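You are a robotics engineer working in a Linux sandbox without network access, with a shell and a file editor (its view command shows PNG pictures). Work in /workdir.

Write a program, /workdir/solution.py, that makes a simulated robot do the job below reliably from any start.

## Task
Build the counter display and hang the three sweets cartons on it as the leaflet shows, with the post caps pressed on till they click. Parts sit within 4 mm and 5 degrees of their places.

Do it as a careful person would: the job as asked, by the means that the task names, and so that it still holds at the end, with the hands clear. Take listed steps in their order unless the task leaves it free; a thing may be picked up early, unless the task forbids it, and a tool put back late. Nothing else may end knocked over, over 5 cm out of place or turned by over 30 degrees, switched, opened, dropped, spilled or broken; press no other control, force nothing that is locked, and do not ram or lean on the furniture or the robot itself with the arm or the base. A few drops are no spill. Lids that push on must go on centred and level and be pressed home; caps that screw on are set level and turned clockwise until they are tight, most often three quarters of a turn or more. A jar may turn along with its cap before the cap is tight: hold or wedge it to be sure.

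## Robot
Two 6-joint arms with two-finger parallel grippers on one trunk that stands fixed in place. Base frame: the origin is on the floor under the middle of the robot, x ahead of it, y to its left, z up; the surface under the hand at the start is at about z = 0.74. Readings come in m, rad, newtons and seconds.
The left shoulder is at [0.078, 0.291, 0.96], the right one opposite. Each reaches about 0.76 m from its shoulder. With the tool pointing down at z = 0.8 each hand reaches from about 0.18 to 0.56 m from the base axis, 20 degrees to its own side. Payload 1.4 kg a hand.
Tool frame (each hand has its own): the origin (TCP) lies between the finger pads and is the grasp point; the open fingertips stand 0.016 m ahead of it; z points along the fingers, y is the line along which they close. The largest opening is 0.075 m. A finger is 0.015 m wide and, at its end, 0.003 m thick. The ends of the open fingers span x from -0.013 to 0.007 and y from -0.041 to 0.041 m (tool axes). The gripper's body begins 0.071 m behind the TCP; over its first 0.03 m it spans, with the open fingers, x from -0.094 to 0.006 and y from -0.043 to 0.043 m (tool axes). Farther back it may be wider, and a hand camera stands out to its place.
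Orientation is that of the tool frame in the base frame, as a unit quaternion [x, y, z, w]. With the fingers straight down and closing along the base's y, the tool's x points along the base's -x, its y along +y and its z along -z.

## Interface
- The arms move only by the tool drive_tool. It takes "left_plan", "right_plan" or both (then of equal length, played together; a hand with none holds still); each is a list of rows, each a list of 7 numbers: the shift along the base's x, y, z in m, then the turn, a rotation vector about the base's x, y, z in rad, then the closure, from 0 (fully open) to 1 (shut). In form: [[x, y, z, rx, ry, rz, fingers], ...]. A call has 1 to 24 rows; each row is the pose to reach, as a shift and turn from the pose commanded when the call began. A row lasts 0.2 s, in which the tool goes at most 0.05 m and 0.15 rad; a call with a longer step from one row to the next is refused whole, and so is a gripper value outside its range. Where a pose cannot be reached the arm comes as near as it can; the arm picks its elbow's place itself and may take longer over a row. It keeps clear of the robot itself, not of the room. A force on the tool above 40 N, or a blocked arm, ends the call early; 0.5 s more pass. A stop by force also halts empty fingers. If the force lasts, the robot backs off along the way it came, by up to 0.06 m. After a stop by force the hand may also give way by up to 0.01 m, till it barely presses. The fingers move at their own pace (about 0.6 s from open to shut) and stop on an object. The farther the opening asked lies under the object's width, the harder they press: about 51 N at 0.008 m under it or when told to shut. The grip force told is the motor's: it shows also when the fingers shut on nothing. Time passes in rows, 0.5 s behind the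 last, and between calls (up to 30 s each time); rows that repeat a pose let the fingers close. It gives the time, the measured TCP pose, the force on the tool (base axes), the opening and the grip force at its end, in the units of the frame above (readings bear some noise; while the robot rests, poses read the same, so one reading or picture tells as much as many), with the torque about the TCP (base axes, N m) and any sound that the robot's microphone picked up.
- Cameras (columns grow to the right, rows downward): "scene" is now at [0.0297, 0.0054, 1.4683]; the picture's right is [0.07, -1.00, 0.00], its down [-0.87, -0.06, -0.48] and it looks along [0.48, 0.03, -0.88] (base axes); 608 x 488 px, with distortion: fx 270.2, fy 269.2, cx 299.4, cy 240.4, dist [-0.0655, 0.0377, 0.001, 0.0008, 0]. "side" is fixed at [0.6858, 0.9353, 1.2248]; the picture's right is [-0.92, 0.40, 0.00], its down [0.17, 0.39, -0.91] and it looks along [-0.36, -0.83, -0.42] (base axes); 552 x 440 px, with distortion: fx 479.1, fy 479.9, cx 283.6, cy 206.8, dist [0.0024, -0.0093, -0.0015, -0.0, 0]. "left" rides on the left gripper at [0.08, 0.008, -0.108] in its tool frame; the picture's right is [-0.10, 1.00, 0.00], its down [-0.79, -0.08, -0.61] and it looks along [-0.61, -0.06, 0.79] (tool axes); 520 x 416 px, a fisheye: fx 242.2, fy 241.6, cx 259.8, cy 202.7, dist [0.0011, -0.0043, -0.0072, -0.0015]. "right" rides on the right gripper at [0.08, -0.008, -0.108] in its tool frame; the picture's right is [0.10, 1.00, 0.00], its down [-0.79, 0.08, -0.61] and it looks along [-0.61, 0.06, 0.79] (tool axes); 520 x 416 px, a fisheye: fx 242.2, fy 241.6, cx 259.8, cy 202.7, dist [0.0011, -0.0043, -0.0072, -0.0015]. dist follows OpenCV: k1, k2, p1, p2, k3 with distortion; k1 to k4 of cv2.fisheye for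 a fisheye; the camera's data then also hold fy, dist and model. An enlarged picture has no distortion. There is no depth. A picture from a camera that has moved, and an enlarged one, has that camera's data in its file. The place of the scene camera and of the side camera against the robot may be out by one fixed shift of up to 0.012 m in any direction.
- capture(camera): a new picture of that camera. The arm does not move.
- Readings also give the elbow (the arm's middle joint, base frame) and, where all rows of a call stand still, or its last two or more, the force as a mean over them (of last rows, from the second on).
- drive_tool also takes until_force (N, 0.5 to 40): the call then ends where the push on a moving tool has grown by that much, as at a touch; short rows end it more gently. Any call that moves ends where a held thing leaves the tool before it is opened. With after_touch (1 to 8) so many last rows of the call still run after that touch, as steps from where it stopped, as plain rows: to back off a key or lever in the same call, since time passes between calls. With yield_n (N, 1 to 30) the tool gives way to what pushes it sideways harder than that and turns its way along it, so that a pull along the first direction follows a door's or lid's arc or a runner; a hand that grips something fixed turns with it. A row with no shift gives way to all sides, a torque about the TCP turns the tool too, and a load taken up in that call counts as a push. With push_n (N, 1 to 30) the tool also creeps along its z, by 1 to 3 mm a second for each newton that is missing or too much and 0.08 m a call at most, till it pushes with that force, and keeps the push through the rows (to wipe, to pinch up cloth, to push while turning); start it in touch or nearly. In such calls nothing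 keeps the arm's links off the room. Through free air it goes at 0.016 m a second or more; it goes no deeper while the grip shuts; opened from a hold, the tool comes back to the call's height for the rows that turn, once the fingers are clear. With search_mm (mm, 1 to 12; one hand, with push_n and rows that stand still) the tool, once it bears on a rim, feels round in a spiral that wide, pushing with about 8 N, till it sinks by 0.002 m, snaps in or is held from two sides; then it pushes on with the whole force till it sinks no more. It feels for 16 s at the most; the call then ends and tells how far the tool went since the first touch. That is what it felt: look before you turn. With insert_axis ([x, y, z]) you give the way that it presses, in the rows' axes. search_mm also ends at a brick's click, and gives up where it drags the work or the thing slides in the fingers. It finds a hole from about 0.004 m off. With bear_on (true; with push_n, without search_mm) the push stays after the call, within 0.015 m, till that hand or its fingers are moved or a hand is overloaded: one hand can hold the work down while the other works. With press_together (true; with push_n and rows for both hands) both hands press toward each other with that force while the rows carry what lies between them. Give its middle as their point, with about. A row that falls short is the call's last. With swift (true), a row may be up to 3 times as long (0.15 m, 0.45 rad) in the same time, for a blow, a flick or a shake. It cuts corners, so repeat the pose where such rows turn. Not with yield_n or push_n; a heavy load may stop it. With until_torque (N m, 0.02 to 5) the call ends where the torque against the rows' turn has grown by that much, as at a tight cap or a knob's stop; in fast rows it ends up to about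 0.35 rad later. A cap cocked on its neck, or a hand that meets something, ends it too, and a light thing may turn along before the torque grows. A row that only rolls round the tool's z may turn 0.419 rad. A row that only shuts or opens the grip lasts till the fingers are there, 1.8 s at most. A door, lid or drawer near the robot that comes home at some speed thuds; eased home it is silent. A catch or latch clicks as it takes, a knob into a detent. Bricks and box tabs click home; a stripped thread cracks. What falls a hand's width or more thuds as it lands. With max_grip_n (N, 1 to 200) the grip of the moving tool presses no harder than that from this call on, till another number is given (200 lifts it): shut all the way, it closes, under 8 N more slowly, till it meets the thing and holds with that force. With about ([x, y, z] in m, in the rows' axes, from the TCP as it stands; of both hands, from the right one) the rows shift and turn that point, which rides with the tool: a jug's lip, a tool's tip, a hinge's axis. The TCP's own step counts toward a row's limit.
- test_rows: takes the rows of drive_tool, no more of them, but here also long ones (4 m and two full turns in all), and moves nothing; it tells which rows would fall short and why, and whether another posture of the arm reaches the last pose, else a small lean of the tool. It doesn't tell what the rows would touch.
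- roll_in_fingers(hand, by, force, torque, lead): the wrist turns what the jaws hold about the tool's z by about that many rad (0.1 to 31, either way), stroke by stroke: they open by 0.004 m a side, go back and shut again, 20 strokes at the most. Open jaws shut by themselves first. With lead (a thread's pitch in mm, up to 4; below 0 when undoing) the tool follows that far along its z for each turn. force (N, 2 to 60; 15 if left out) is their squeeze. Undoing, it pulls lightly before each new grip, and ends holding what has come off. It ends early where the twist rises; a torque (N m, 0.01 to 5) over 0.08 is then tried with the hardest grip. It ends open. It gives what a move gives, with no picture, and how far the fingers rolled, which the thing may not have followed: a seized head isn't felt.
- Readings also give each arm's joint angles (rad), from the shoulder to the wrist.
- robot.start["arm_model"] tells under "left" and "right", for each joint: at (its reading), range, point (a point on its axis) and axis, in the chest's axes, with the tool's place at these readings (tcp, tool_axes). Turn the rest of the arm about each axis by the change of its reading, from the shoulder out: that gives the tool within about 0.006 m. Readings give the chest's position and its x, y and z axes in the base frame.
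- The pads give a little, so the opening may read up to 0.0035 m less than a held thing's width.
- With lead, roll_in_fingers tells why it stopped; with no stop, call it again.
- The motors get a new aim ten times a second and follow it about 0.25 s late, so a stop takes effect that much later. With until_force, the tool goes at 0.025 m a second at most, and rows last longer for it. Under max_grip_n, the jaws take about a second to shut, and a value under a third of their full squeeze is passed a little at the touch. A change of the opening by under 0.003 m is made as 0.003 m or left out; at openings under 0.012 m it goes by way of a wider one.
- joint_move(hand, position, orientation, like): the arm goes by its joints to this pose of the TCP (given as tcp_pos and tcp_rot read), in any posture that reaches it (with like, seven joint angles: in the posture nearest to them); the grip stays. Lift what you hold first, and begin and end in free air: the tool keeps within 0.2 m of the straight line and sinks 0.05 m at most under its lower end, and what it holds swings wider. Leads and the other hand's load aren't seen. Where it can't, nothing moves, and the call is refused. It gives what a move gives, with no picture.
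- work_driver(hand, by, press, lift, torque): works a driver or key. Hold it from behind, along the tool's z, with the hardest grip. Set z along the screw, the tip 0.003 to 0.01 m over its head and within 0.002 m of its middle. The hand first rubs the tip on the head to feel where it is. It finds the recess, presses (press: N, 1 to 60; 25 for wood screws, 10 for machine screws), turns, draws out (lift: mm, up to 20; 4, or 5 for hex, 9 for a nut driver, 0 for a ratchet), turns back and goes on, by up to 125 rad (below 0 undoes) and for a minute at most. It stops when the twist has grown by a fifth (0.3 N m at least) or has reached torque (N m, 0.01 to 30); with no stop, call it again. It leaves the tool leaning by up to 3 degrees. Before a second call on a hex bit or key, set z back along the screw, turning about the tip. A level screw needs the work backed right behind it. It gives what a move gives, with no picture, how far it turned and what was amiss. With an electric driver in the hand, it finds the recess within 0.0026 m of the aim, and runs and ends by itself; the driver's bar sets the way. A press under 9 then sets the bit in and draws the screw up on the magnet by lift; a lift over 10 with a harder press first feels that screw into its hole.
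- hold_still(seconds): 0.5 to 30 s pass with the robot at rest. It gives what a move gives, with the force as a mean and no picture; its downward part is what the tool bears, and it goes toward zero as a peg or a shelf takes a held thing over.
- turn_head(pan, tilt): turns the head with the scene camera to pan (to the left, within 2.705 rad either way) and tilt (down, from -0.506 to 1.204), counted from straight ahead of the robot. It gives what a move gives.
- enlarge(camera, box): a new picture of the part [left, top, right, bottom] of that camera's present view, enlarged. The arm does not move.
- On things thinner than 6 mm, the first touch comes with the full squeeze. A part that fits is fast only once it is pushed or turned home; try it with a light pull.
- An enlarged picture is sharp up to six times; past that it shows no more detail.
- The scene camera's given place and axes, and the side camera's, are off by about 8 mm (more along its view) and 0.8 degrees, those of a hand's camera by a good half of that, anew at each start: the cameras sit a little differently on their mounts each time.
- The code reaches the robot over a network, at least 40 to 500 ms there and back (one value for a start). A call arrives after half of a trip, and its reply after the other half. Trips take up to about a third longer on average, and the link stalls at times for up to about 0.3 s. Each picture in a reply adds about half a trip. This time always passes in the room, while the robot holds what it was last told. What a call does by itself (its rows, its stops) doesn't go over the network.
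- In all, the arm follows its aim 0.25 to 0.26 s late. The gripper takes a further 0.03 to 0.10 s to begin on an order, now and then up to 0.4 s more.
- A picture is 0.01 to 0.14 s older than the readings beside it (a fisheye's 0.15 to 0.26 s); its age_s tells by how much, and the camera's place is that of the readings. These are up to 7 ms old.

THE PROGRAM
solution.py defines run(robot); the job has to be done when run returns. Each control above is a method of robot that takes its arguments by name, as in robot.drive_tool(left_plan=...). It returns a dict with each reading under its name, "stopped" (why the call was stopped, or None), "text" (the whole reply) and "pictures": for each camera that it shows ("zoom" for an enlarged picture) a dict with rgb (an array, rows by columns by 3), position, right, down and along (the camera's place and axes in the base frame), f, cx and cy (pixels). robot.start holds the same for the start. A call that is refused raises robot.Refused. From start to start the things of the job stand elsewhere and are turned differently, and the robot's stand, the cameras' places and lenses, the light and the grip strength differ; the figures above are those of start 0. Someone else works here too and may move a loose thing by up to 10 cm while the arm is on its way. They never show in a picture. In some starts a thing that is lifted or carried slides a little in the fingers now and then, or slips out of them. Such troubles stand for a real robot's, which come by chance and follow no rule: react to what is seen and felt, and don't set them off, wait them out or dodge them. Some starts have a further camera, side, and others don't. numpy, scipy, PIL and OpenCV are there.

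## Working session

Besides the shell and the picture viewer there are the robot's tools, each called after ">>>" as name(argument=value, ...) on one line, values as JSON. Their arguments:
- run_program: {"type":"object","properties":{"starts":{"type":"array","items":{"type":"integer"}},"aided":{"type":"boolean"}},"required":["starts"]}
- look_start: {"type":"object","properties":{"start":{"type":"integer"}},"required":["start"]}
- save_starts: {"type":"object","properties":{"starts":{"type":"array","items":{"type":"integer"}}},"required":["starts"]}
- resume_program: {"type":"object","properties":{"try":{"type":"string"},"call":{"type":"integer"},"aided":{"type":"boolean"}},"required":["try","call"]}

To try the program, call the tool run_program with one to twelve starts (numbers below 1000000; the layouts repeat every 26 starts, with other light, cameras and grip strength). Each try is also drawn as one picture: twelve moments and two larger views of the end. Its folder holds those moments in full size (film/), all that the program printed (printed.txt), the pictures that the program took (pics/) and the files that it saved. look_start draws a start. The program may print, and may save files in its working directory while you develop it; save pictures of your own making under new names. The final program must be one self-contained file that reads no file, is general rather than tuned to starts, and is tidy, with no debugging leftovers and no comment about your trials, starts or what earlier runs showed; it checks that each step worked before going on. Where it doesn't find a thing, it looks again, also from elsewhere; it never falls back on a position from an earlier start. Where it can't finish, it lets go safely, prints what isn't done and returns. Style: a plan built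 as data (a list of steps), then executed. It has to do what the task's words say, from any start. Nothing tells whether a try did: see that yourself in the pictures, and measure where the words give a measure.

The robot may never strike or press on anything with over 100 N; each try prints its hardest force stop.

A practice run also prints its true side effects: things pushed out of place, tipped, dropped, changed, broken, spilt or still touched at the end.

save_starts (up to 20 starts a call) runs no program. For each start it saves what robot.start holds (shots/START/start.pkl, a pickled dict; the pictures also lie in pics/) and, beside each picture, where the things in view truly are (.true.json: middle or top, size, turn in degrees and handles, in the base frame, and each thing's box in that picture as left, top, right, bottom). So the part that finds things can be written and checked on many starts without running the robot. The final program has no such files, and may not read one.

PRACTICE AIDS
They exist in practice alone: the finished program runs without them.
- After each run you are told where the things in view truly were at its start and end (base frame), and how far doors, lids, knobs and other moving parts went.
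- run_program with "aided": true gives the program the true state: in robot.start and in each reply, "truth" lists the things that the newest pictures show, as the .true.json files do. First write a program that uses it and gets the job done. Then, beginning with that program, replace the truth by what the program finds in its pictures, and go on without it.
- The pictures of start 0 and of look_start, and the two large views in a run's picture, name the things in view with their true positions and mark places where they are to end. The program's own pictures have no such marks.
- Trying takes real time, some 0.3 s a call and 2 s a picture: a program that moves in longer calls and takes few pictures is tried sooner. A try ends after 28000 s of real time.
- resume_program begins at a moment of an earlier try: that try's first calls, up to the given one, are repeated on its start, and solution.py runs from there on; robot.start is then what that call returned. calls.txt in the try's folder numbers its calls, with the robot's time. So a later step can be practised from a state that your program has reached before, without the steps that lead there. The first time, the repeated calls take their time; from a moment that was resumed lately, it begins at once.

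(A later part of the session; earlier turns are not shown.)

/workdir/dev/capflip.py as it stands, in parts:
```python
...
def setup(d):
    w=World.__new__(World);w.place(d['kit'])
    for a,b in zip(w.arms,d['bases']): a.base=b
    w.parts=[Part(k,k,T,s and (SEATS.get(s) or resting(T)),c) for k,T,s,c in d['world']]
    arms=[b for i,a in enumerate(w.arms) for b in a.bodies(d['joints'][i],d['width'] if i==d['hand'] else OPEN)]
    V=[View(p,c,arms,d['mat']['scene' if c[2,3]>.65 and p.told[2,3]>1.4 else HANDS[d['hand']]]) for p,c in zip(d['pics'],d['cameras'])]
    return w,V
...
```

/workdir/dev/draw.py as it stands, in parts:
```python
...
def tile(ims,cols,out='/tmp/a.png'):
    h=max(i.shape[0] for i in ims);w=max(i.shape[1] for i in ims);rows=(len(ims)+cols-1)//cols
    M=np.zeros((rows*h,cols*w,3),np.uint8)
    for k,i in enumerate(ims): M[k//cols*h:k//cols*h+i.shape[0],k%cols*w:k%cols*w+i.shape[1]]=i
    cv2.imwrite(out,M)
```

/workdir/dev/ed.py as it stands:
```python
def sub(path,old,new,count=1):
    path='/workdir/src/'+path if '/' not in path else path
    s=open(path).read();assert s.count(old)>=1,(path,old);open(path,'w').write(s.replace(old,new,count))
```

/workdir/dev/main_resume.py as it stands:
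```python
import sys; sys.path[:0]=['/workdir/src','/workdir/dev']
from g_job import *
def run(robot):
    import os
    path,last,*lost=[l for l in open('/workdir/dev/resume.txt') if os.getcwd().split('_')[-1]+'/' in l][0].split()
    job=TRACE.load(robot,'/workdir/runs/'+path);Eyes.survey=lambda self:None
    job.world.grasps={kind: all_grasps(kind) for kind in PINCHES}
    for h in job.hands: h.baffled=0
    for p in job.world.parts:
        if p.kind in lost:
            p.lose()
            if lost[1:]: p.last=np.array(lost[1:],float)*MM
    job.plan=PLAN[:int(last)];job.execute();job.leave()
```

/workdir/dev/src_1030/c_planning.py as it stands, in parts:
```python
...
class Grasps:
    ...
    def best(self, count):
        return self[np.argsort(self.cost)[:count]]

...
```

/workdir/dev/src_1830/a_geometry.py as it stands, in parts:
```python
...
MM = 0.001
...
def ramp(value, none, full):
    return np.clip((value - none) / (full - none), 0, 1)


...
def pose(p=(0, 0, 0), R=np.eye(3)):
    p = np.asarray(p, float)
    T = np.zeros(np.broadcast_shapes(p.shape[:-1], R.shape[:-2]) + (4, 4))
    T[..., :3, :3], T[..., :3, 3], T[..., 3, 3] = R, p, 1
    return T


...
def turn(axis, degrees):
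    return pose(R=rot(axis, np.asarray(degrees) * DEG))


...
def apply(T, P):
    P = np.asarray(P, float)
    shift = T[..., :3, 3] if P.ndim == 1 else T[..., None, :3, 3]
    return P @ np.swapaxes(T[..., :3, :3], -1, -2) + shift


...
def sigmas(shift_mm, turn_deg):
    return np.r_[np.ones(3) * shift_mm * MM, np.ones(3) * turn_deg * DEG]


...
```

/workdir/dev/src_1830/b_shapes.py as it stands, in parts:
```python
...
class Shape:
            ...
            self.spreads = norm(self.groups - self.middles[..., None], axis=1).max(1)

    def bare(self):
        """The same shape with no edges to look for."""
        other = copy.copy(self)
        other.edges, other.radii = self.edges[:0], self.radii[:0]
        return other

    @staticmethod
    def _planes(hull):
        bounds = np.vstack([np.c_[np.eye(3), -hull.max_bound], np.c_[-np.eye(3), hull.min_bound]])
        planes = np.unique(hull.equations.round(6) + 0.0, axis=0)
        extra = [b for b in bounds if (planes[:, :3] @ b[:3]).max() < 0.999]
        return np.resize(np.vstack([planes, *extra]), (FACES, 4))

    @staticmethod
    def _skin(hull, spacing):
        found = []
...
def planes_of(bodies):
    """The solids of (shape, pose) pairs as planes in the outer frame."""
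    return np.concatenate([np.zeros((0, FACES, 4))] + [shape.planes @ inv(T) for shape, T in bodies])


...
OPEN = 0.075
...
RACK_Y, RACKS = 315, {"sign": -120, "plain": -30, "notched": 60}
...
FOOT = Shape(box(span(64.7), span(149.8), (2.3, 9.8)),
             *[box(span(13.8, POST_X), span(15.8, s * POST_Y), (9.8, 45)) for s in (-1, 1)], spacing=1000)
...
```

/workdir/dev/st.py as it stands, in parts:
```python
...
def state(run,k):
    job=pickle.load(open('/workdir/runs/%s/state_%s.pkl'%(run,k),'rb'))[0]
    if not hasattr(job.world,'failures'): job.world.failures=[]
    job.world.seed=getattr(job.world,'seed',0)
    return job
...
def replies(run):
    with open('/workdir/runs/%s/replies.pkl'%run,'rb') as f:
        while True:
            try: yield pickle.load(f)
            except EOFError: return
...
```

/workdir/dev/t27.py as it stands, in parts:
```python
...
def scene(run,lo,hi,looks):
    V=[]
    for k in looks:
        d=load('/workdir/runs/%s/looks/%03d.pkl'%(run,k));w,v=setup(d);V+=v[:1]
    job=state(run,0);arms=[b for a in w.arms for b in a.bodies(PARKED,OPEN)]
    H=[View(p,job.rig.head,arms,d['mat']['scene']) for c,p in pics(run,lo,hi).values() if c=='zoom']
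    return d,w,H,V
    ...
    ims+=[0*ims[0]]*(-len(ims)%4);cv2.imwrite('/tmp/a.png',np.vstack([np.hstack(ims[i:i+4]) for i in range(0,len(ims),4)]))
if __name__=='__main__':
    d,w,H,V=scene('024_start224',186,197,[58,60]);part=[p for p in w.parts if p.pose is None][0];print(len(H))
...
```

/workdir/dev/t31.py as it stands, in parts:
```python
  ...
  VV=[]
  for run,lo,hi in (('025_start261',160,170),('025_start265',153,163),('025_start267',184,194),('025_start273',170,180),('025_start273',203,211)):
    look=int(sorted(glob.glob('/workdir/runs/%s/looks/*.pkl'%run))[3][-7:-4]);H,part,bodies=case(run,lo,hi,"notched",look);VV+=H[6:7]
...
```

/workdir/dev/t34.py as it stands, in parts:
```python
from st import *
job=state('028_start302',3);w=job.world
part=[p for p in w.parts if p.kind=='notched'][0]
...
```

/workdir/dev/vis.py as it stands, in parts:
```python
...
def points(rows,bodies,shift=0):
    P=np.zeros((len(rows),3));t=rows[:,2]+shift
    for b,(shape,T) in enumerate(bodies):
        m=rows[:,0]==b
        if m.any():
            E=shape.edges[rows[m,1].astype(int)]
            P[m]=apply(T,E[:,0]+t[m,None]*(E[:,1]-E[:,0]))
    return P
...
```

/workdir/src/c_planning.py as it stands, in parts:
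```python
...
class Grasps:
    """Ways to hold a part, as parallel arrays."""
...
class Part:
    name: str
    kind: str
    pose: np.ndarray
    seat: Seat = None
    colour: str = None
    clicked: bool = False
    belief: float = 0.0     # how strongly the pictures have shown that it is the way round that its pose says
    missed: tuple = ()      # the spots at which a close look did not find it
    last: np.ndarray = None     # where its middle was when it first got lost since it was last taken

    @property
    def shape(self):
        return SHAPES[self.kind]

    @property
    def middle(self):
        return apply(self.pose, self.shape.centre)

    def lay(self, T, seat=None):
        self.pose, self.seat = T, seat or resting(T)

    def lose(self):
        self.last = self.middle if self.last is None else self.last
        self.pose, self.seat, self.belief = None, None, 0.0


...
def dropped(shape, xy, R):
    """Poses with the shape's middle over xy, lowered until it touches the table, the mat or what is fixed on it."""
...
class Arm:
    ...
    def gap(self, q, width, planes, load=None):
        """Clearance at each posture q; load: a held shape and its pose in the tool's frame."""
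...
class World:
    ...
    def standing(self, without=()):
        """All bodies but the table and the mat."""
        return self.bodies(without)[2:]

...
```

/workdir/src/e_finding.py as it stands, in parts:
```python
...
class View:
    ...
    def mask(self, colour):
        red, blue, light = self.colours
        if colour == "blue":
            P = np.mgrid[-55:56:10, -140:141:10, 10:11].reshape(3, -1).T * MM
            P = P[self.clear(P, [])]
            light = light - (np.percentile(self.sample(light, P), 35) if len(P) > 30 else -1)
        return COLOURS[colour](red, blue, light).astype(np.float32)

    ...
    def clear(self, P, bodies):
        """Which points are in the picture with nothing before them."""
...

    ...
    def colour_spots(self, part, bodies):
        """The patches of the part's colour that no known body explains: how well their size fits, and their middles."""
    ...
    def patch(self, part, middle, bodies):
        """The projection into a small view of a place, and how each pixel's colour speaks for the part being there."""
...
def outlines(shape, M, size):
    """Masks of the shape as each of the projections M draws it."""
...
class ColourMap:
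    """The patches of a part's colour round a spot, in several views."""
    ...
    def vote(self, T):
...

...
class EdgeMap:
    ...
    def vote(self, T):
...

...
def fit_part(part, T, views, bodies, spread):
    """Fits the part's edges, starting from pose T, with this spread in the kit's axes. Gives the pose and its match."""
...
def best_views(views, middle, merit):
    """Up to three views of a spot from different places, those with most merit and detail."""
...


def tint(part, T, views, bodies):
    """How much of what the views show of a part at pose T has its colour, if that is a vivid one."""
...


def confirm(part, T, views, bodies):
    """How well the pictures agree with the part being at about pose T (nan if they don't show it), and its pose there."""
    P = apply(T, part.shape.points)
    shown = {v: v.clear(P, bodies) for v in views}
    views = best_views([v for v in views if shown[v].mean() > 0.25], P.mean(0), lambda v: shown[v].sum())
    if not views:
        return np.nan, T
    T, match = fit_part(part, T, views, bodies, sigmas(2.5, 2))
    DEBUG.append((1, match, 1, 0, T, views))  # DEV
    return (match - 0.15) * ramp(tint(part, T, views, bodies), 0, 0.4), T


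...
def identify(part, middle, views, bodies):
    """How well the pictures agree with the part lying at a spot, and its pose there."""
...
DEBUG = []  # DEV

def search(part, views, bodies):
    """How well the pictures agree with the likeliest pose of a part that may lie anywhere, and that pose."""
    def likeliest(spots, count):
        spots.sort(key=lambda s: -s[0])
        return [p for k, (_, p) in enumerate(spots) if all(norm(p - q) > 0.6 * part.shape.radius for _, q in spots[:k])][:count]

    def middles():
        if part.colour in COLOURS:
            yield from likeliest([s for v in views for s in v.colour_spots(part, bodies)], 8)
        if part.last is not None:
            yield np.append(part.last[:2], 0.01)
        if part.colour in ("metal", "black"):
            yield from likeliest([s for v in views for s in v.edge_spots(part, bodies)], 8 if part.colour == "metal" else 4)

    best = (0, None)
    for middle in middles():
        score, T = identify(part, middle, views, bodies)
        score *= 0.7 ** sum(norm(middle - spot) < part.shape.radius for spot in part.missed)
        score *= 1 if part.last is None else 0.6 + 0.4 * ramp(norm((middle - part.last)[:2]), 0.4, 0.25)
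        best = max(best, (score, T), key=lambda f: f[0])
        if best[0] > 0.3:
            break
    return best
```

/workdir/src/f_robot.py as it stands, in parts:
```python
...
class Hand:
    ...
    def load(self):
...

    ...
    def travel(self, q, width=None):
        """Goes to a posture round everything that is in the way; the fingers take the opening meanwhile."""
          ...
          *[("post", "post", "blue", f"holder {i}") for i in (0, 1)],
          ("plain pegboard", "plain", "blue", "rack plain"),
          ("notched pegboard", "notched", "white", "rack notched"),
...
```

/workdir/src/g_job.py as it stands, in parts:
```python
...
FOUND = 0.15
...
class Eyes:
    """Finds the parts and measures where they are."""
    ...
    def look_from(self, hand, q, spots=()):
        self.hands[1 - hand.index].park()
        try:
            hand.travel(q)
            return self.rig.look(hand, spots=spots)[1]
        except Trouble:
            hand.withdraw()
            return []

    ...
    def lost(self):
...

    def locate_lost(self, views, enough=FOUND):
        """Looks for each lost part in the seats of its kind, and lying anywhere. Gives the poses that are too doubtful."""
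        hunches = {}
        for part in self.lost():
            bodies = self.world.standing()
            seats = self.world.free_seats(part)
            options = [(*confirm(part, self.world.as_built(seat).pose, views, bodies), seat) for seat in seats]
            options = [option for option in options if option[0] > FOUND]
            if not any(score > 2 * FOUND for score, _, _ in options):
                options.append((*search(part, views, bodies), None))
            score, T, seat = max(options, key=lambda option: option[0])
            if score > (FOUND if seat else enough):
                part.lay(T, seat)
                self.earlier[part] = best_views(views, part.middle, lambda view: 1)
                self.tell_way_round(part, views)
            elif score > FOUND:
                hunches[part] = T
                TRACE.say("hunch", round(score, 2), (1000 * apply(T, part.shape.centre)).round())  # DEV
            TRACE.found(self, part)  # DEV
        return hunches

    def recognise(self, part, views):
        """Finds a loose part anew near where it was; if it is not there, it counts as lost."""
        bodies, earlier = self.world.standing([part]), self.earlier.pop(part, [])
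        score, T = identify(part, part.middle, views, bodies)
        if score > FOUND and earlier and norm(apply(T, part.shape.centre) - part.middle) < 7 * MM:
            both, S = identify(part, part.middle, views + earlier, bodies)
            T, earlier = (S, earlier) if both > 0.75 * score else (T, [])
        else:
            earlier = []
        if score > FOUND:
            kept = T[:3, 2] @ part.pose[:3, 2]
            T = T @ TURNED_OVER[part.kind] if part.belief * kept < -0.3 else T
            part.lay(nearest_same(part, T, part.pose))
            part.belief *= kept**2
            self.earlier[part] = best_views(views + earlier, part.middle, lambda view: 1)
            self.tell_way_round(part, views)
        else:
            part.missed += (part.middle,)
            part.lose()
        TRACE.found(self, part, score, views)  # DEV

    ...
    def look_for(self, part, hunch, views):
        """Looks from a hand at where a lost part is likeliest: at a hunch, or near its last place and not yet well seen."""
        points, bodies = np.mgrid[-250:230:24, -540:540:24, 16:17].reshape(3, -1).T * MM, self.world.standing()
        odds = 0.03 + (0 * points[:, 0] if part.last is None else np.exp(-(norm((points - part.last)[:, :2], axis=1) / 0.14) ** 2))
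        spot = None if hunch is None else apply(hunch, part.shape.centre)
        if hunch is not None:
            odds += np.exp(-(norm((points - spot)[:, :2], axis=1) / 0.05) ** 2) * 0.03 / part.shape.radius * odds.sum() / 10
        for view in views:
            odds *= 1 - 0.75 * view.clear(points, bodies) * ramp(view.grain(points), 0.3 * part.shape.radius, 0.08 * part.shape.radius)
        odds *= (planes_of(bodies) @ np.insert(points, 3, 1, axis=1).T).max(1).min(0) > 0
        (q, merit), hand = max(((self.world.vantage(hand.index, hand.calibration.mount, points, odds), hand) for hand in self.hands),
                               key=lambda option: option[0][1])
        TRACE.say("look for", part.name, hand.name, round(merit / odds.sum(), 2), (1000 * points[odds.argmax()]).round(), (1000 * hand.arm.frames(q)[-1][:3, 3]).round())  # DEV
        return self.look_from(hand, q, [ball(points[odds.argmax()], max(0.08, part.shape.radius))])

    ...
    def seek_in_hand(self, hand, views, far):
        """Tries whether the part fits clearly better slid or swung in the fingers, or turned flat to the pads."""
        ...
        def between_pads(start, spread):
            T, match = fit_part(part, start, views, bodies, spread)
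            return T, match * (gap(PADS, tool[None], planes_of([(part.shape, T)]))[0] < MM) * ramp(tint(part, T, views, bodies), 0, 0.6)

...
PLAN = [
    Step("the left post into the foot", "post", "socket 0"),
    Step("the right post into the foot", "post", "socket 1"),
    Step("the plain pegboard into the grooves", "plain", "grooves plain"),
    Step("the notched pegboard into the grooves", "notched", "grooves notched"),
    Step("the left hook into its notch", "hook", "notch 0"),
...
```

View /tmp/a.png

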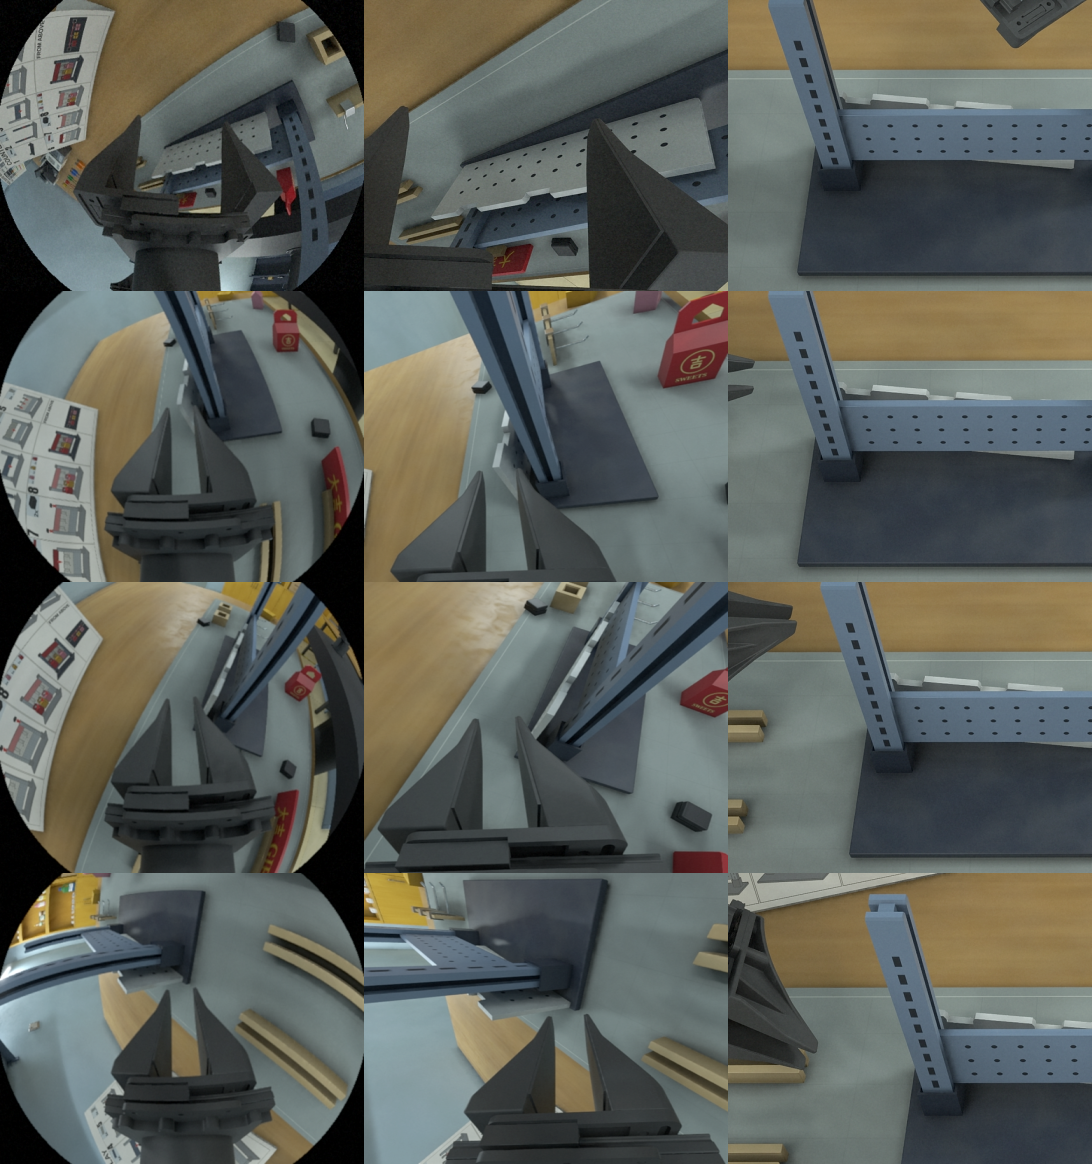

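```bash
cd /workdir/dev; cat > t35.py <<'E'
from t27 import *
def views_of(run,k):
    d=load('/workdir/runs/%s/looks/%03d.pkl'%(run,k));return d,*setup(d)
job=state('028_start302',3);w=job.world;part=[p for p in w.parts if p.kind=='notched'][0];part.lose();part.last=np.array([.042,.063,.33])
bodies=w.standing()
if __name__=='__main__':
    d,_,V=views_of('029_start302',2)
    T0=at(48,30,9.8)@turn(Z,-6)
    T,m=fit_part(part,T0,V,bodies,sigmas(3,3));print(m,(apply(T,part.shape.centre)*1e3).round(1),T[:3,:3].round(2))
    mid=apply(T,part.shape.centre)
    for v in V: print([(round(float(s),2),(p*1e3).round().tolist()) for s,p in v.colour_spots(part,bodies)])
    P=[v.patch(part,np.array([.042,.063,.01]),bodies) for v in V];print([ColourMap(part.shape,mid,[p]).vote(T) for p in P])
    ims=[np.vstack([cv2.resize(v.pic.rgb[...,::-1],(400,320)),cv2.resize(np.dstack([v.mask(part.colour)*255]*3).astype(np.uint8),(400,320)),
        cv2.resize(np.dstack([(p[1]+1)*127]*2+[outlines(part.shape,p[0]@T[None],p[1].shape)[0]*255]).astype(np.uint8),(400,400),interpolation=0)]) for v,p in zip(V,P)]
    cv2.imwrite('/tmp/a.png',np.hstack(ims))
    e_finding.DEBUG.clear();s,S=identify(part,np.array([.042,.063,.01]),V,bodies);print(s)
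    for x in sorted(e_finding.DEBUG,key=lambda d:-d[0]*d[1])[:3]: print('  ',np.round(x[:3],2),np.round(x[3],2),(apply(x[4],part.shape.centre)*1e3).round(),x[4][2,:3].round(2))
E
OMP_NUM_THREADS=1 python3 t35.py 2>&1 | head -20
```

```text
0.7187881965270434 [47.7 29.3 52.4] [[ 0.99  0.1  -0.  ]
 [-0.1   0.99 -0.  ]
 [ 0.    0.    1.  ]]
[]
[(0.17, [29.0, 100.0, 3.0])]
[]
[np.float32(0.05931759), np.float32(0.11816884), np.float32(-1.3020853)]
0
```

View /tmp/a.png

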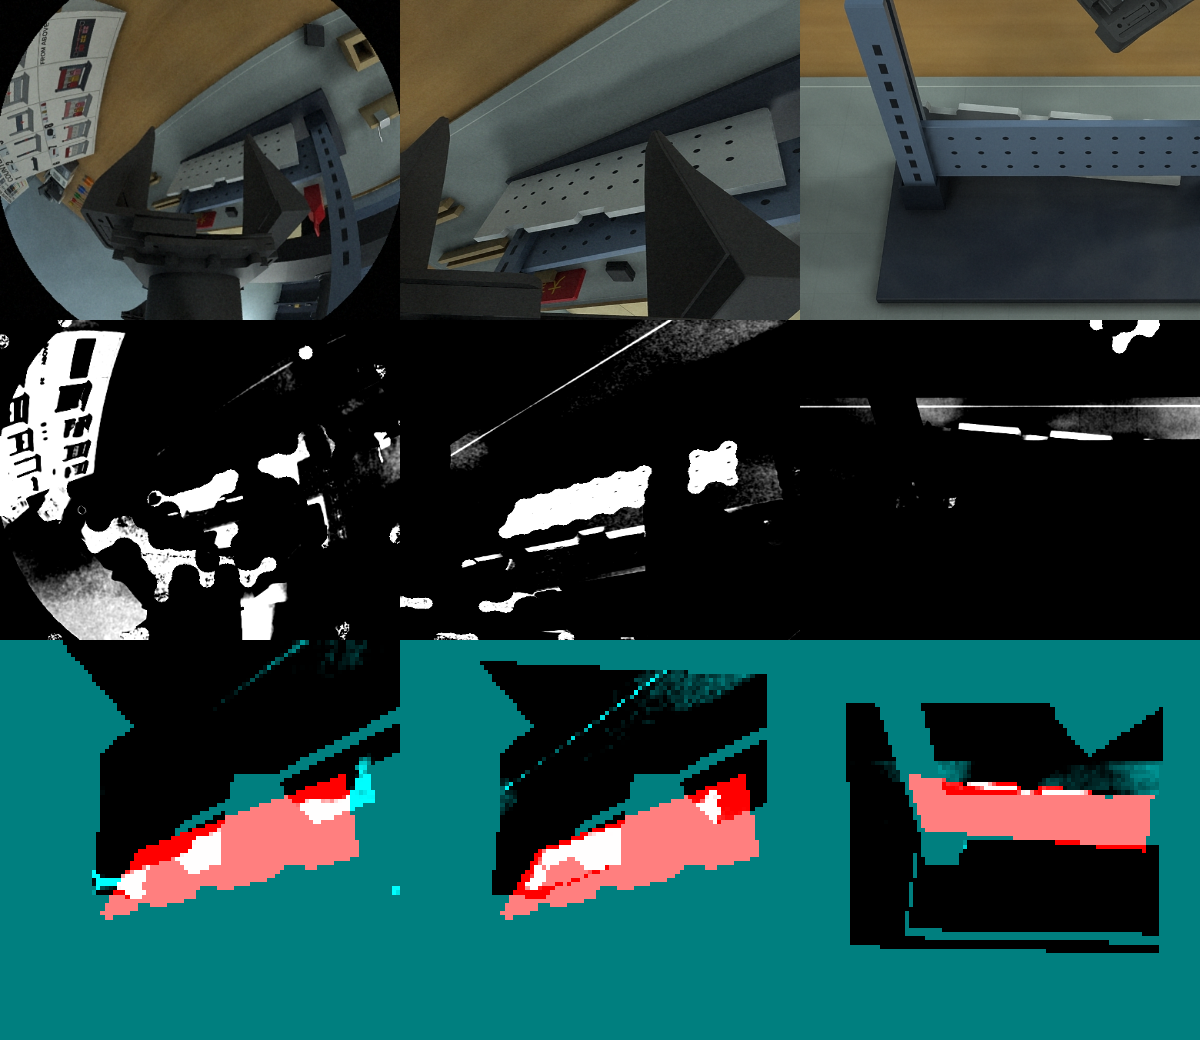

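```bash
cd /workdir/dev; cat > t36.py <<'E'
from t35 import *
def truth(run,lo,hi,name):
    K=None;out=None
    for n,c,a,r,p in replies(run):
        for t in r.get('truth') or []:
            if K is None and t['name']=='plain pegboard': K=np.array([t['centre'][0]+.03,t['centre'][1]-.315,.749])
            if lo<=n<=hi and t['name'].startswith(name): out=((t['centre']-K)*1e3).round(),t['yaw'],t['tilt']
    return out
def trial(part,V,bodies,label):
    t=time.time();out=[]
    for x,lean in ((44,0),(56,0),(70,0),(62,-22),(6,0),(-8,0),(-22,0),(-12,22)):
        for y in (-45,0,45):
            T=at(x,y,9.8)@turn(Y,lean)
            P=apply(T,part.shape.points);shown={v:v.clear(P,bodies) for v in V}
            views=best_views([v for v in V if shown[v].mean()>.05],P.mean(0),lambda v:shown[v].sum())
            if not views: continue
            T,m=fit_part(part,T,views,bodies,sigmas((5,14,.5),(.3,4,3)))
            T,m=fit_part(part,T,views,bodies,sigmas(2,2))
            out.append((m,T))
    out.sort(key=lambda f:-f[0]);print(label,round(time.time()-t),[(round(float(m),2),(apply(T,part.shape.centre)*1e3).round().astype(int).tolist()) for m,T in out[:5]])
if __name__=='__main__':
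    print(truth('025_start261',160,175,'notched'))
    d,_,H,_=scene('028_start302',162,170,[38]);print(len(H))
    trial(part,H,bodies,'head')
    for k in (2,4,11,13,19): trial(part,H+views_of('029_start302',k)[2],bodies,k)
E
OMP_NUM_THREADS=1 python3 t36.py 2>&1 | head -20
```

```text
(array([77., 84., 42.]), -91.0, 0)
8
head 2 [(0.72, [42, 27, 52]), (0.67, [42, 28, 50]), (0.6, [42, 6, 50]), (0.59, [42, -24, 52]), (0.48, [45, 9, 52])]
2 4 [(0.72, [48, 29, 52]), (0.54, [44, -41, 53]), (0.41, [43, 29, 50]), (0.39, [45, 9, 50]), (0.35, [54, 25, 49])]
4 3 [(0.7, [48, 29, 53]), (0.6, [42, 6, 50]), (0.59, [42, -24, 52]), (0.48, [45, 9, 52]), (0.45, [42, -17, 50])]
11 4 [(0.72, [48, 29, 52]), (0.63, [42, -52, 50]), (0.59, [42, -24, 52]), (0.58, [42, 27, 49]), (0.35, [45, 4, 51])]
13 4 [(0.74, [48, 29, 53]), (0.74, [48, 29, 53]), (0.49, [46, 20, 53]), (0.47, [40, -40, 53]), (0.4, [45, 7, 53])]
19 4 [(0.69, [47, 29, 53]), (0.6, [42, 6, 50]), (0.59, [42, -24, 52]), (0.45, [42, -17, 50]), (0.42, [43, 28, 52])]
```

```bash
cd /workdir; grep -n "\.last" src/*.py | cut -c1-150; PYTHONPATH=dev python3 - <<'E'
from ed import sub
sub('src/c_planning.py','''        self.last = self.middle if self.last is None else self.last
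''','''        self.last = self.pose @ pose(self.shape.centre) if self.last is None else self.last
''')
sub('src/c_planning.py','''# where its middle was when it first got lost since it was last taken''','''# the pose of its middle when it first got lost since it was last taken''')
sub('src/e_finding.py','''            yield np.append(part.last[:2], 0.01)''','''            yield np.append(part.last[:2, 3], 0.01)''')
sub('src/e_finding.py','''norm((middle - part.last)[:2])''','''norm(middle[:2] - part.last[:2, 3])''')
sub('src/e_finding.py','''        if best[0] > 0.3:
            break
    return best
''','''        if best[0] > 0.3:
            return best
    return max([best, *on_edge(part, views, bodies)], key=lambda f: f[0])
''')
sub('src/e_finding.py','''def search(part, views, bodies):''','''def on_edge(part, views, bodies):
    """Scores and poses for a panel that has fallen straight down and stayed upright. In the shade, only its edges tell."""
    if part.kind not in RACKS or part.last is None:
        return
    R = rot(Z, np.arctan2(-part.last[0, 1], part.last[1, 1]))
    spots = part.last[:3, 3] + np.mgrid[-60:61:12, -35:36:35, :1].reshape(3, -1).T * MM @ R.T
    starts = dropped(part.shape, spots[:, :2], np.tile(R, (len(spots), 1, 1)))
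    for T in starts[gap(part.shape, starts, planes_of(bodies)) > -6 * MM]:
        shown = {view: view.clear(apply(T, part.shape.points), bodies).mean() for view in views}
        if good := best_views([view for view in views if shown[view] > 0.15], apply(T, part.shape.centre), shown.get):
            T = fit_part(part, T, good, bodies, sigmas((6, 12, 0.5), (0.3, 4, 3)) if abs(R[0, 0]) > 0.7 else sigmas((12, 6, 0.5), (4, 0.3, 3)))[0]
            T, match = fit_part(part, T, good, bodies, sigmas(2, 2))
            DEBUG.append((match, match, 1, 0, T, good))  # DEV
            yield (match - 0.25) * ramp(max(shown.values()), 0.1, 0.3), T


def search(part, views, bodies):''')
sub('src/g_job.py','''norm((points - part.last)[:, :2], axis=1)''','''norm(points[:, :2] - part.last[:2, 3], axis=1)''')
sub('src/g_job.py','''            options = [option for option in options if option[0] > FOUND]
''','''            options = [option for option in options if option[0] > (0.25 if part.shape.radius > 0.1 else FOUND)]
''')
sub('src/g_job.py','''            if score > (FOUND if seat else enough):''','''            if score > enough:''')
sub('src/g_job.py','''            hand.travel(q)
            return self.rig.look(hand, spots=spots)[1]''','''            hand.travel(q, OPEN)
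            return self.rig.look(hand, spots=spots)[1]''')
sub('dev/main_resume.py','p.last=np.array(lost[1:],float)*MM','p.last=at(*np.array(lost[1:],float))')
sub('dev/main_resume.py','''    job.plan=PLAN''','''    import g_job;g_job.MOST_SETBACKS=3
    job.plan=PLAN''')
E
cd dev; cat > t36.py <<'E'
from t35 import *
def trial(part,V,bodies,label):
    t=time.time();out=sorted(on_edge(part,V,bodies),key=lambda f:-f[0])
    print(label,round(time.time()-t),[(round(float(m),2),(apply(T,part.shape.centre)*1e3).round().astype(int).tolist()) for m,T in out[:4]])
part.last=at(42,28,330)
d,_,H,_=scene('028_start302',162,170,[38])
trial(part,H,bodies,'head')
for k in (2,4,11,13,19): trial(part,H+views_of('029_start302',k)[2],bodies,k)
print('absent')
for last in (at(-60,0,300),at(20,-200,300),at(-30,250,300)@turn(Z,20),at(-120,-100,300)@turn(Z,80)):
    part.last=last;trial(part,H+views_of('029_start302',4)[2]+views_of('029_start302',6)[2],bodies,'far')
import t31
for run,lo,hi in (('025_start261',160,170),('025_start265',153,163),('025_start267',184,194),('025_start273',170,180)):
    look=int(sorted(glob.glob('/workdir/runs/%s/looks/*.pkl'%run))[3][-7:-4]);d,_,H,_=scene(run,lo,hi,[look]);w=state(run,3).world
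    p=[p for p in w.parts if p.kind=='notched'][0];p.lose();p.last=at(40,65 if '261' in run else 0,300);trial(p,H,w.standing(),run)
E
OMP_NUM_THREADS=1 python3 t36.py 2>&1 | head -20
```

```text
src/c_planning.py:202:        self.last = self.middle if self.last is None else self.last
src/e_finding.py:459:        if part.last is not None:
src/e_finding.py:460:            yield np.append(part.last[:2], 0.01)
src/e_finding.py:468:        score *= 1 if part.last is None else 0.6 + 0.4 * ramp(norm((middle - part.last)[:2]), 0.4, 0.25)
src/f_robot.py:192:        part.seat, part.last, part.clicked, self.shown, self.baffled = None, None, False, False, 0
src/g_job.py:170:        odds = 0.03 + (0 * points[:, 0] if part.last is None else np.exp(-(norm((points - part.last)[:, :2], axis=1) / 0.14) ** 2))
head 3 [(0.32, [42, -2, 50]), (0.27, [48, 32, 52]), (0.15, [20, -9, 87]), (0.14, [24, 21, 87])]
2 4 [(0.47, [48, 29, 52]), (0.47, [47, 30, 52]), (0.47, [48, 29, 52]), (0.09, [22, 19, 88])]
4 2 [(0.32, [42, -2, 50]), (0.27, [48, 32, 52]), (0.19, [22, 20, 89]), (0.15, [20, -9, 87])]
11 4 [(0.48, [48, 29, 52]), (0.4, [40, -18, 50]), (0.12, [25, 25, 88]), (0.12, [22, -8, 85])]
13 4 [(0.49, [48, 29, 53]), (0.49, [47, 29, 52]), (0.48, [48, 29, 53]), (0.17, [44, 8, 49])]
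19 3 [(0.43, [47, 29, 53]), (0.36, [47, 29, 53]), (0.32, [42, -2, 50]), (0.15, [23, 21, 91])]
absent
far 4 [(0.05, [-62, -33, 56]), (0.0, [-57, 13, 51]), (-0.01, [-63, -5, 44]), (-0.01, [-98, -26, 41])]
far 3 [(0.09, [24, -158, 88]), (0.04, [70, -228, 73]), (0.03, [35, -234, 87]), (0.01, [58, -246, 53])]
far 4 [(-0.07, [21, 280, 48]), (-0.08, [-83, 262, 61]), (-0.1, [-87, 266, 59]), (-0.1, [-81, 262, 59])]
far 3 [(-0.09, [-99, -88, 88]), (-0.1, [-57, -95, 88]), (-0.12, [-78, -88, 88]), (-0.12, [-102, -146, 42])]
025_start261 3 [(0.48, [77, 84, 43]), (0.48, [77, 84, 43]), (0.48, [77, 84, 43]), (0.43, [72, 81, 49])]
025_start265 2 [(0.41, [42, 0, 52]), (0.39, [41, -21, 52]), (0.33, [42, 29, 52]), (0.28, [29, 22, 73])]
025_start267 3 [(0.33, [41, 0, 54]), (0.28, [42, 31, 52]), (0.24, [42, 20, 50]), (0.23, [29, 24, 73])]
025_start273 4 [(0.22, [44, -27, 52]), (0.2, [29, 20, 73]), (0.17, [44, 0, 52]), (0.14, [21, -6, 86])]
```

```bash
cd /workdir; sed -n 42,96p src/d_vision.py
```

```text
def crowded(sight, half, centre, focal):
    """Which edge pieces run so close inside another that a picture cannot tell them apart. All is relative to the eye."""
    across, far = unit(np.cross(half, sight)), norm(sight, axis=1, keepdims=True)
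    across *= np.where(across @ centre > 0, -1, 1)[:, None]
    along = np.cross(across, sight / far)
    inward = -sight @ across.T
    beside = np.abs(sight / far @ along.T) < 1.25 * np.abs((half * along).sum(1)) / far.T
    return (beside & (np.abs(across @ across.T) > 0.97) & (inward > 1e-7) & (inward < np.maximum(1.2 * MM, 2.5 * far / focal))).any(1)


def edge_pieces(pic, camera, shapes, poses, chunk=14, most=10):
    """Short visible pieces of the shapes' edges: the shape's index, the middle and half the piece in its frame."""
    owner = np.concatenate([np.full(len(s.edges), k) for k, s in enumerate(shapes)])
    edges, radii = np.concatenate([s.edges for s in shapes]), np.concatenate([s.radii for s in shapes])
    seen, n = apply((inv(camera) @ poses)[owner], edges), 24
    P = seen[:, :1] + ((np.arange(n) + 0.5) / n)[:, None] * (seen[:, 1:] - seen[:, :1])
    inside = pic.shows(P, -20)
    length = (norm(np.gradient(pic.project(P), axis=1), axis=-1) * inside).sum(1)
    count = np.where(length < 4, 0, np.clip(length // chunk, 1, most)).astype(int)
    first, last = inside.argmax(1) / n, 1 - inside[:, ::-1].argmax(1) / n
    e = np.repeat(np.arange(len(edges)), count)
    share = ((last - first)[e] / count[e])[:, None]
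    index = (np.arange(len(e)) - np.repeat(np.cumsum(count) - count, count))[:, None]
    along = edges[e, 1] - edges[e, 0]
    middle, half = edges[e, 0] + (first[e, None] + (index + 0.5) * share) * along, 0.4 * share * along
    owner, eyes = owner[e], (inv(poses) @ camera)[:, :3, 3]
    middle += radii[e, None] * unit(np.cross(along, middle - eyes[owner]))
    P = apply(poses[owner], np.stack([middle - half, middle, middle + half], 1))
    ok = pic.shows(apply(inv(camera), P)).all(1)
    ok[ok] = ~hidden(P[ok].reshape(-1, 3), camera[:3, 3], planes_of(zip(shapes, poses))).reshape(-1, 3).any(1)
    for k in np.unique(owner[ok]):
        i = np.flatnonzero(ok & (owner == k))
        ok[i] = ~crowded(middle[i] - eyes[k], half[i], shapes[k].centre - eyes[k], pic.focal[0])
    return owner[ok], middle[ok], half[ok]


def edge_hits(pic, uv, along, reach):
    """The five clearest steps of colour across each edge piece: their offsets in pixels and their strengths."""
    across = unit(along) @ [[0, 1], [-1, 0]]
    along = along * np.minimum(1, 12 / norm(along, axis=1, keepdims=True))
    offsets = np.arange(-(n := int(min(reach.max(), 70)) + 3), n + 1)
    grid = (uv[:, None, None] + offsets[:, None] * across[:, None, None]
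            + np.linspace(-1, 1, 7)[:, None, None] * along[:, None, None]).astype(np.float32).reshape(-1, len(offsets), 2)
    colour = cv2.remap(pic.smooth, grid, None, cv2.INTER_LINEAR, borderMode=cv2.BORDER_REPLICATE).reshape(len(uv), 7, -1, 3)
    slope = colour[:, :, 2:] - colour[:, :, :-2]
    step, noise = norm(slope.mean(1), axis=-1), norm(slope.std(1), axis=-1)
    before, peak, after = step[:, :-2], step[:, 1:-1], step[:, 2:]
    offset = offsets[2:-2] + 0.5 * (after - before) / np.maximum(2 * peak - before - after, 1e-6)
    strength = (peak - 0.8 * noise[:, 1:-1] - 0.05).clip(0)
    strength = np.where((peak > before) & (peak >= after) & (np.abs(offset) < reach[:, None]), strength / (strength + 0.35), 0)
    best = np.argsort(-strength * np.exp(-0.5 * (offset / reach[:, None]) ** 2), axis=1)[:, :5]
    return np.take_along_axis(offset, best, 1), np.take_along_axis(strength, best, 1)
```

```bash
cd /workdir; PYTHONPATH=dev python3 - <<'E'
from ed import sub
sub('src/b_shapes.py','''    @staticmethod
    def _planes(hull):''','''    def grown(self, by):
        """The same shape, hiding so much more all round."""
        other = copy.copy(self)
        other.planes = self.planes - [0, 0, 0, by]
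        return other

    @staticmethod
    def _planes(hull):''')
sub('src/e_finding.py','''    for T in starts[gap(part.shape, starts, planes_of(bodies)) > -6 * MM]:
''','''    starts = starts[gap(part.shape, starts, planes_of(bodies)) > -6 * MM]
    bodies = [(shape if shape is FOOT else shape.grown(2.5 * MM), T) for shape, T in bodies]       # so that their edges don't count
    for T in starts:
''')
E
cd dev; OMP_NUM_THREADS=1 python3 t36.py 2>&1 | head -20
```

```text
head 3 [(0.24, [26, 26, 87]), (0.16, [43, -7, 51]), (0.09, [96, 12, 43]), (0.09, [19, 26, 88])]
2 7 [(0.47, [47, 30, 52]), (0.47, [48, 29, 52]), (0.09, [19, -3, 87]), (0.09, [43, -16, 52])]
4 5 [(0.24, [26, 26, 87]), (0.16, [43, -7, 51]), (0.12, [22, 45, 87]), (0.11, [22, 45, 87])]
11 6 [(0.47, [48, 29, 52]), (0.44, [42, -22, 52]), (0.42, [48, 29, 52]), (0.14, [26, 25, 87])]
13 6 [(0.49, [47, 29, 52]), (0.48, [48, 29, 53]), (0.18, [44, 8, 49]), (0.14, [51, 62, 53])]
19 5 [(0.41, [47, 29, 53]), (0.27, [47, 29, 53]), (0.16, [43, -7, 51]), (0.13, [22, 26, 87])]
absent
far 7 [(0.05, [-62, -33, 56]), (0.0, [-57, 13, 51]), (-0.01, [-63, -5, 44]), (-0.01, [-96, -26, 41])]
far 4 [(0.07, [73, -231, 73]), (0.05, [73, -200, 73]), (0.03, [57, -246, 53]), (0.03, [18, -160, 87])]
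far 7 [(-0.09, [14, 279, 60]), (-0.1, [-89, 277, 61]), (-0.1, [-72, 205, 61]), (-0.11, [-84, 261, 60])]
far 5 [(-0.11, [-75, -92, 88]), (-0.11, [-98, -89, 88]), (-0.12, [-102, -146, 42]), (-0.13, [-57, -94, 87])]
025_start261 4 [(0.49, [77, 84, 43]), (0.49, [77, 84, 43]), (0.49, [77, 84, 42]), (0.45, [73, 82, 48])]
025_start265 4 [(0.11, [24, -21, 75]), (0.11, [91, -29, 42]), (0.07, [13, -3, 87]), (0.06, [14, 16, 88])]
025_start267 3 [(0.03, [16, 18, 87]), (0.03, [90, -27, 43]), (0.02, [91, -28, 42]), (0.02, [13, -13, 87])]
025_start273 4 [(0.07, [20, 19, 91]), (0.04, [86, -12, 43]), (0.04, [88, -45, 42]), (0.03, [87, 5, 42])]
```

```bash
cd /workdir; PYTHONPATH=dev python3 - <<'E'
from ed import sub
sub('src/e_finding.py','''    starts = starts[gap(part.shape, starts, planes_of(bodies)) > -6 * MM]
    bodies = [(shape if shape is FOOT else shape.grown(2.5 * MM), T) for shape, T in bodies]       # so that their edges don't count
    for T in starts:
''','''    planes = planes_of(bodies)
    bodies = [(shape if shape is FOOT else shape.grown(2.5 * MM), T) for shape, T in bodies]       # so that their edges don't count
    for T in starts[gap(part.shape, starts, planes) > -2.5 * MM]:
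''')
sub('src/e_finding.py','''            yield (match - 0.25) * ramp(max(shown.values()), 0.1, 0.3), T
''','''            yield (match - 0.25) * ramp(max(shown.values()), 0.1, 0.3) * (gap(part.shape, T[None], planes)[0] > -2 * MM), T
''')
sub('src/g_job.py','''        score, T = identify(part, part.middle, views, bodies)
        if score > FOUND and earlier''','''        score, T = identify(part, part.middle, views, bodies)
        if score < 2 * FOUND and (by_edges := confirm(part, part.pose, views, bodies))[0] > 2 * FOUND:
            score, T = by_edges
        if score > FOUND and earlier''')
E
cd dev; cat > t37.py <<'E'
# seek_in_hand on saved looks
from t35 import *
import types
class T_:
    def say(s,*a): print(*a)
import g_job;g_job.TRACE=T_()
def seek(run,k,far=True,start='poses'):
    d,w,V=views_of(run,k);part=min([p for p in w.parts if p.pose is not None and p.kind==d['kinds'][0]],key=lambda p:norm(p.pose-d['found'][0]))
    part.pose=d[start][0]
    g=Grasps(inv(part.pose)@d['tool'],np.array(d['width']),0,0,0,0)
    hand=types.SimpleNamespace(part=part,grasp=g,tool=d['tool']);e=Eyes.__new__(Eyes);e.world=w
    t=time.time();before=tint(part,part.pose,V,w.standing([part]));e.seek_in_hand(hand,V,far);print('   ',run,k,part.colour,'tint %.2f %.2f'%(before,tint(part,part.pose,V,w.standing([part]))),'err',err(d,part.pose),round(time.time()-t,1))
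if __name__=='__main__':
    seek('028_start311',100);seek('028_start311',101)
    n=0
    for f in sorted(glob.glob('/workdir/runs/028_start30[0-3]/looks/*.pkl'))[::5]:
        d=pickle.load(open(f,'rb'))
        if d['kinds'][:1] in (['carton'],['sign']) and d['width']<.056 and n<14 and any(k==d['kinds'][0] and T is not None and s is None for k,T,s,c in d['world']): n+=1;seek(f.split('/')[3],int(f[-7:-4]),start='found')
E
OMP_NUM_THREADS=1 python3 t37.py 2>&1 | cut -c1-150 | head -40
```

```text
seek in hand 0.21 0.66 [ -2.  -4. -30.  -4.  -1.  -2.]
    028_start311 100 red tint 0.44 0.75 err [-0.171 -0.624  0.217  0.027] 3.3
seek in hand 0.21 0.66 [ -2.  -4. -30.  -4.  -1.  -2.]
    028_start311 101 red tint 0.48 0.74 err [-0.164 -0.381  0.209  0.243] 2.9
holds 0.34 0.34 [-0. -0. -0. -0.  0. -0.]
    028_start300 73 red tint 0.31 0.31 err [0.138 0.099 0.259 0.032] 2.6
holds 0.64 0.64 [ 0. -0. -0. -0. -0.  0.]
    028_start300 98 red tint 0.84 0.84 err [ 0.025 -0.315 -0.294 -0.665] 4.0
holds 0.71 0.72 [-0.  0.  0. -0.  0.  0.]
    028_start301 106 pink tint 0.90 0.90 err [ 0.056 -1.64   0.038  0.26 ] 3.7
holds 0.56 0.57 [ 0. -0. -0.  0. -0.  0.]
    028_start302 59 red tint 0.85 0.85 err [-0.557 -0.556  0.565 -0.438] 3.8
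holds 0.00 0.06 [13. 25. 16.  7. -3.  2.]
    028_start303 60 red tint 0.21 0.21 err None 2.1
holds 0.65 0.65 [ 0. -0.  0.  0.  0.  0.]
    028_start303 126 pink tint 0.91 0.91 err None 3.7
```

```bash
cd /workdir; PYTHONPATH=dev python3 - <<'E'
from ed import sub
sub('src/g_job.py','ramp(tint(part, T, views, bodies), 0, 0.6)','ramp(tint(part, T, views, bodies), 0, 0.4)')
E
sed -i 's/42 63 330/42 28 330/' dev/resume.txt; cp dev/main_resume.py solution.py; cat dev/main_drop.py dev/drops.txt
```

```text
import sys; sys.path[:0]=['/workdir/src','/workdir/dev']
from g_job import *
import g_job
_run=g_job.run
def run(robot):
    rng=np.random.default_rng(int(abs(sum(robot.start['left_joint angles'])*1e4+robot.start['pictures']['scene']['rgb'].sum())))
    n,*kinds=open('/workdir/dev/drops.txt').read().split()
    todo=list(rng.choice(kinds,int(n),replace=False));TRACE.say('WILL DROP',*todo);drive=Hand.drive
    def dropping(s,postures,**o):
        if s.part and s.part.kind in todo and len(postures)>5 and not o and rng.random()<.5:
            todo.remove(s.part.kind);k=rng.integers(1,len(postures));drive(s,postures[:k]);TRACE.say('DROP',s.part.name,(s.part.middle*1e3).round())
            s.fingers(1-opening(s.grasp.width)/OPEN);s.fingers(1);postures=postures[k:]
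        return drive(s,postures,**o)
    Hand.drive=dropping
    _run(robot)
2 post plain notched sign
```

>>> resume_program(try="028_start302", call=162, aided=true)

```text
start 302: the program ran to its end; ended at 555 s after 112 calls; force stops 0; side effects: none; picture: runs/031_start302/film.png
truly, at the start (base frame, m): grooved post middle [0.51, -0.2, 0.874], turned -90.0 degrees; grooved post middle [0.51, -0.29, 0.874], turned -90.0 degrees; plain pegboard middle [0.385, 0.345, 0.784], turned -90.0 degrees; notched pegboard middle [0.475, 0.345, 0.791], turned -90.0 degrees; header sign middle [0.295, 0.345, 0.774], turned -90.0 degrees; display hook middle [0.388, -0.19, 0.781], turned -90.0 degrees; red sweets carton middle [0.267, -0.027, 0.797], turned 176.0 degrees; display hook middle [0.388, -0.26, 0.781], turned -90.0 degrees; yellow sweets carton middle [0.32, -0.496, 0.757], turned 156.0 degrees; display hook middle [0.388, -0.33, 0.781], turned -90.0 degrees; pink sweets carton middle [0.242, -0.3, 0.797], turned -114.0 degrees; post cap middle [0.285, 0.184, 0.757], turned -16.0 degrees; post cap middle [0.55, -0.148, 0.757], turned 148.0 degrees; stand board middle [0.385, 0.03, 0.769], turned -90.0 degrees; stand foot middle [0.415, 0.03, 0.771], turned -90.0 degrees
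truly, at the end (base frame, m): grooved post middle [0.44, 0.15, 0.884], turned -90.0 degrees; grooved post middle [0.44, -0.09, 0.884], turned -90.0 degrees; plain pegboard middle [0.44, 0.029, 0.829], turned 90.0 degrees; notched pegboard middle [0.366, -0.025, 0.835], turned -170.0 degrees; header sign middle [0.295, 0.345, 0.774], turned -90.0 degrees; display hook middle [0.387, -0.19, 0.781], turned -90.0 degrees; red sweets carton middle [0.272, 0.038, 0.766], turned 176.0 degrees; display hook middle [0.387, -0.26, 0.781], turned -90.0 degrees; yellow sweets carton middle [0.32, -0.496, 0.757], turned 156.0 degrees; display hook middle [0.388, -0.33, 0.781], turned -90.0 degrees; pink sweets carton middle [0.242, -0.3, 0.797], turned -114.0 degrees; post cap middle [0.285, 0.184, 0.757], turned -16.0 degrees; post cap middle [0.55, -0.148, 0.757], turned 148.0 degrees
Setback: the notched pegboard is not where it was.
Setback: the notched pegboard slipped out of the right hand.
Setback: the right arm did not get through: None.
```

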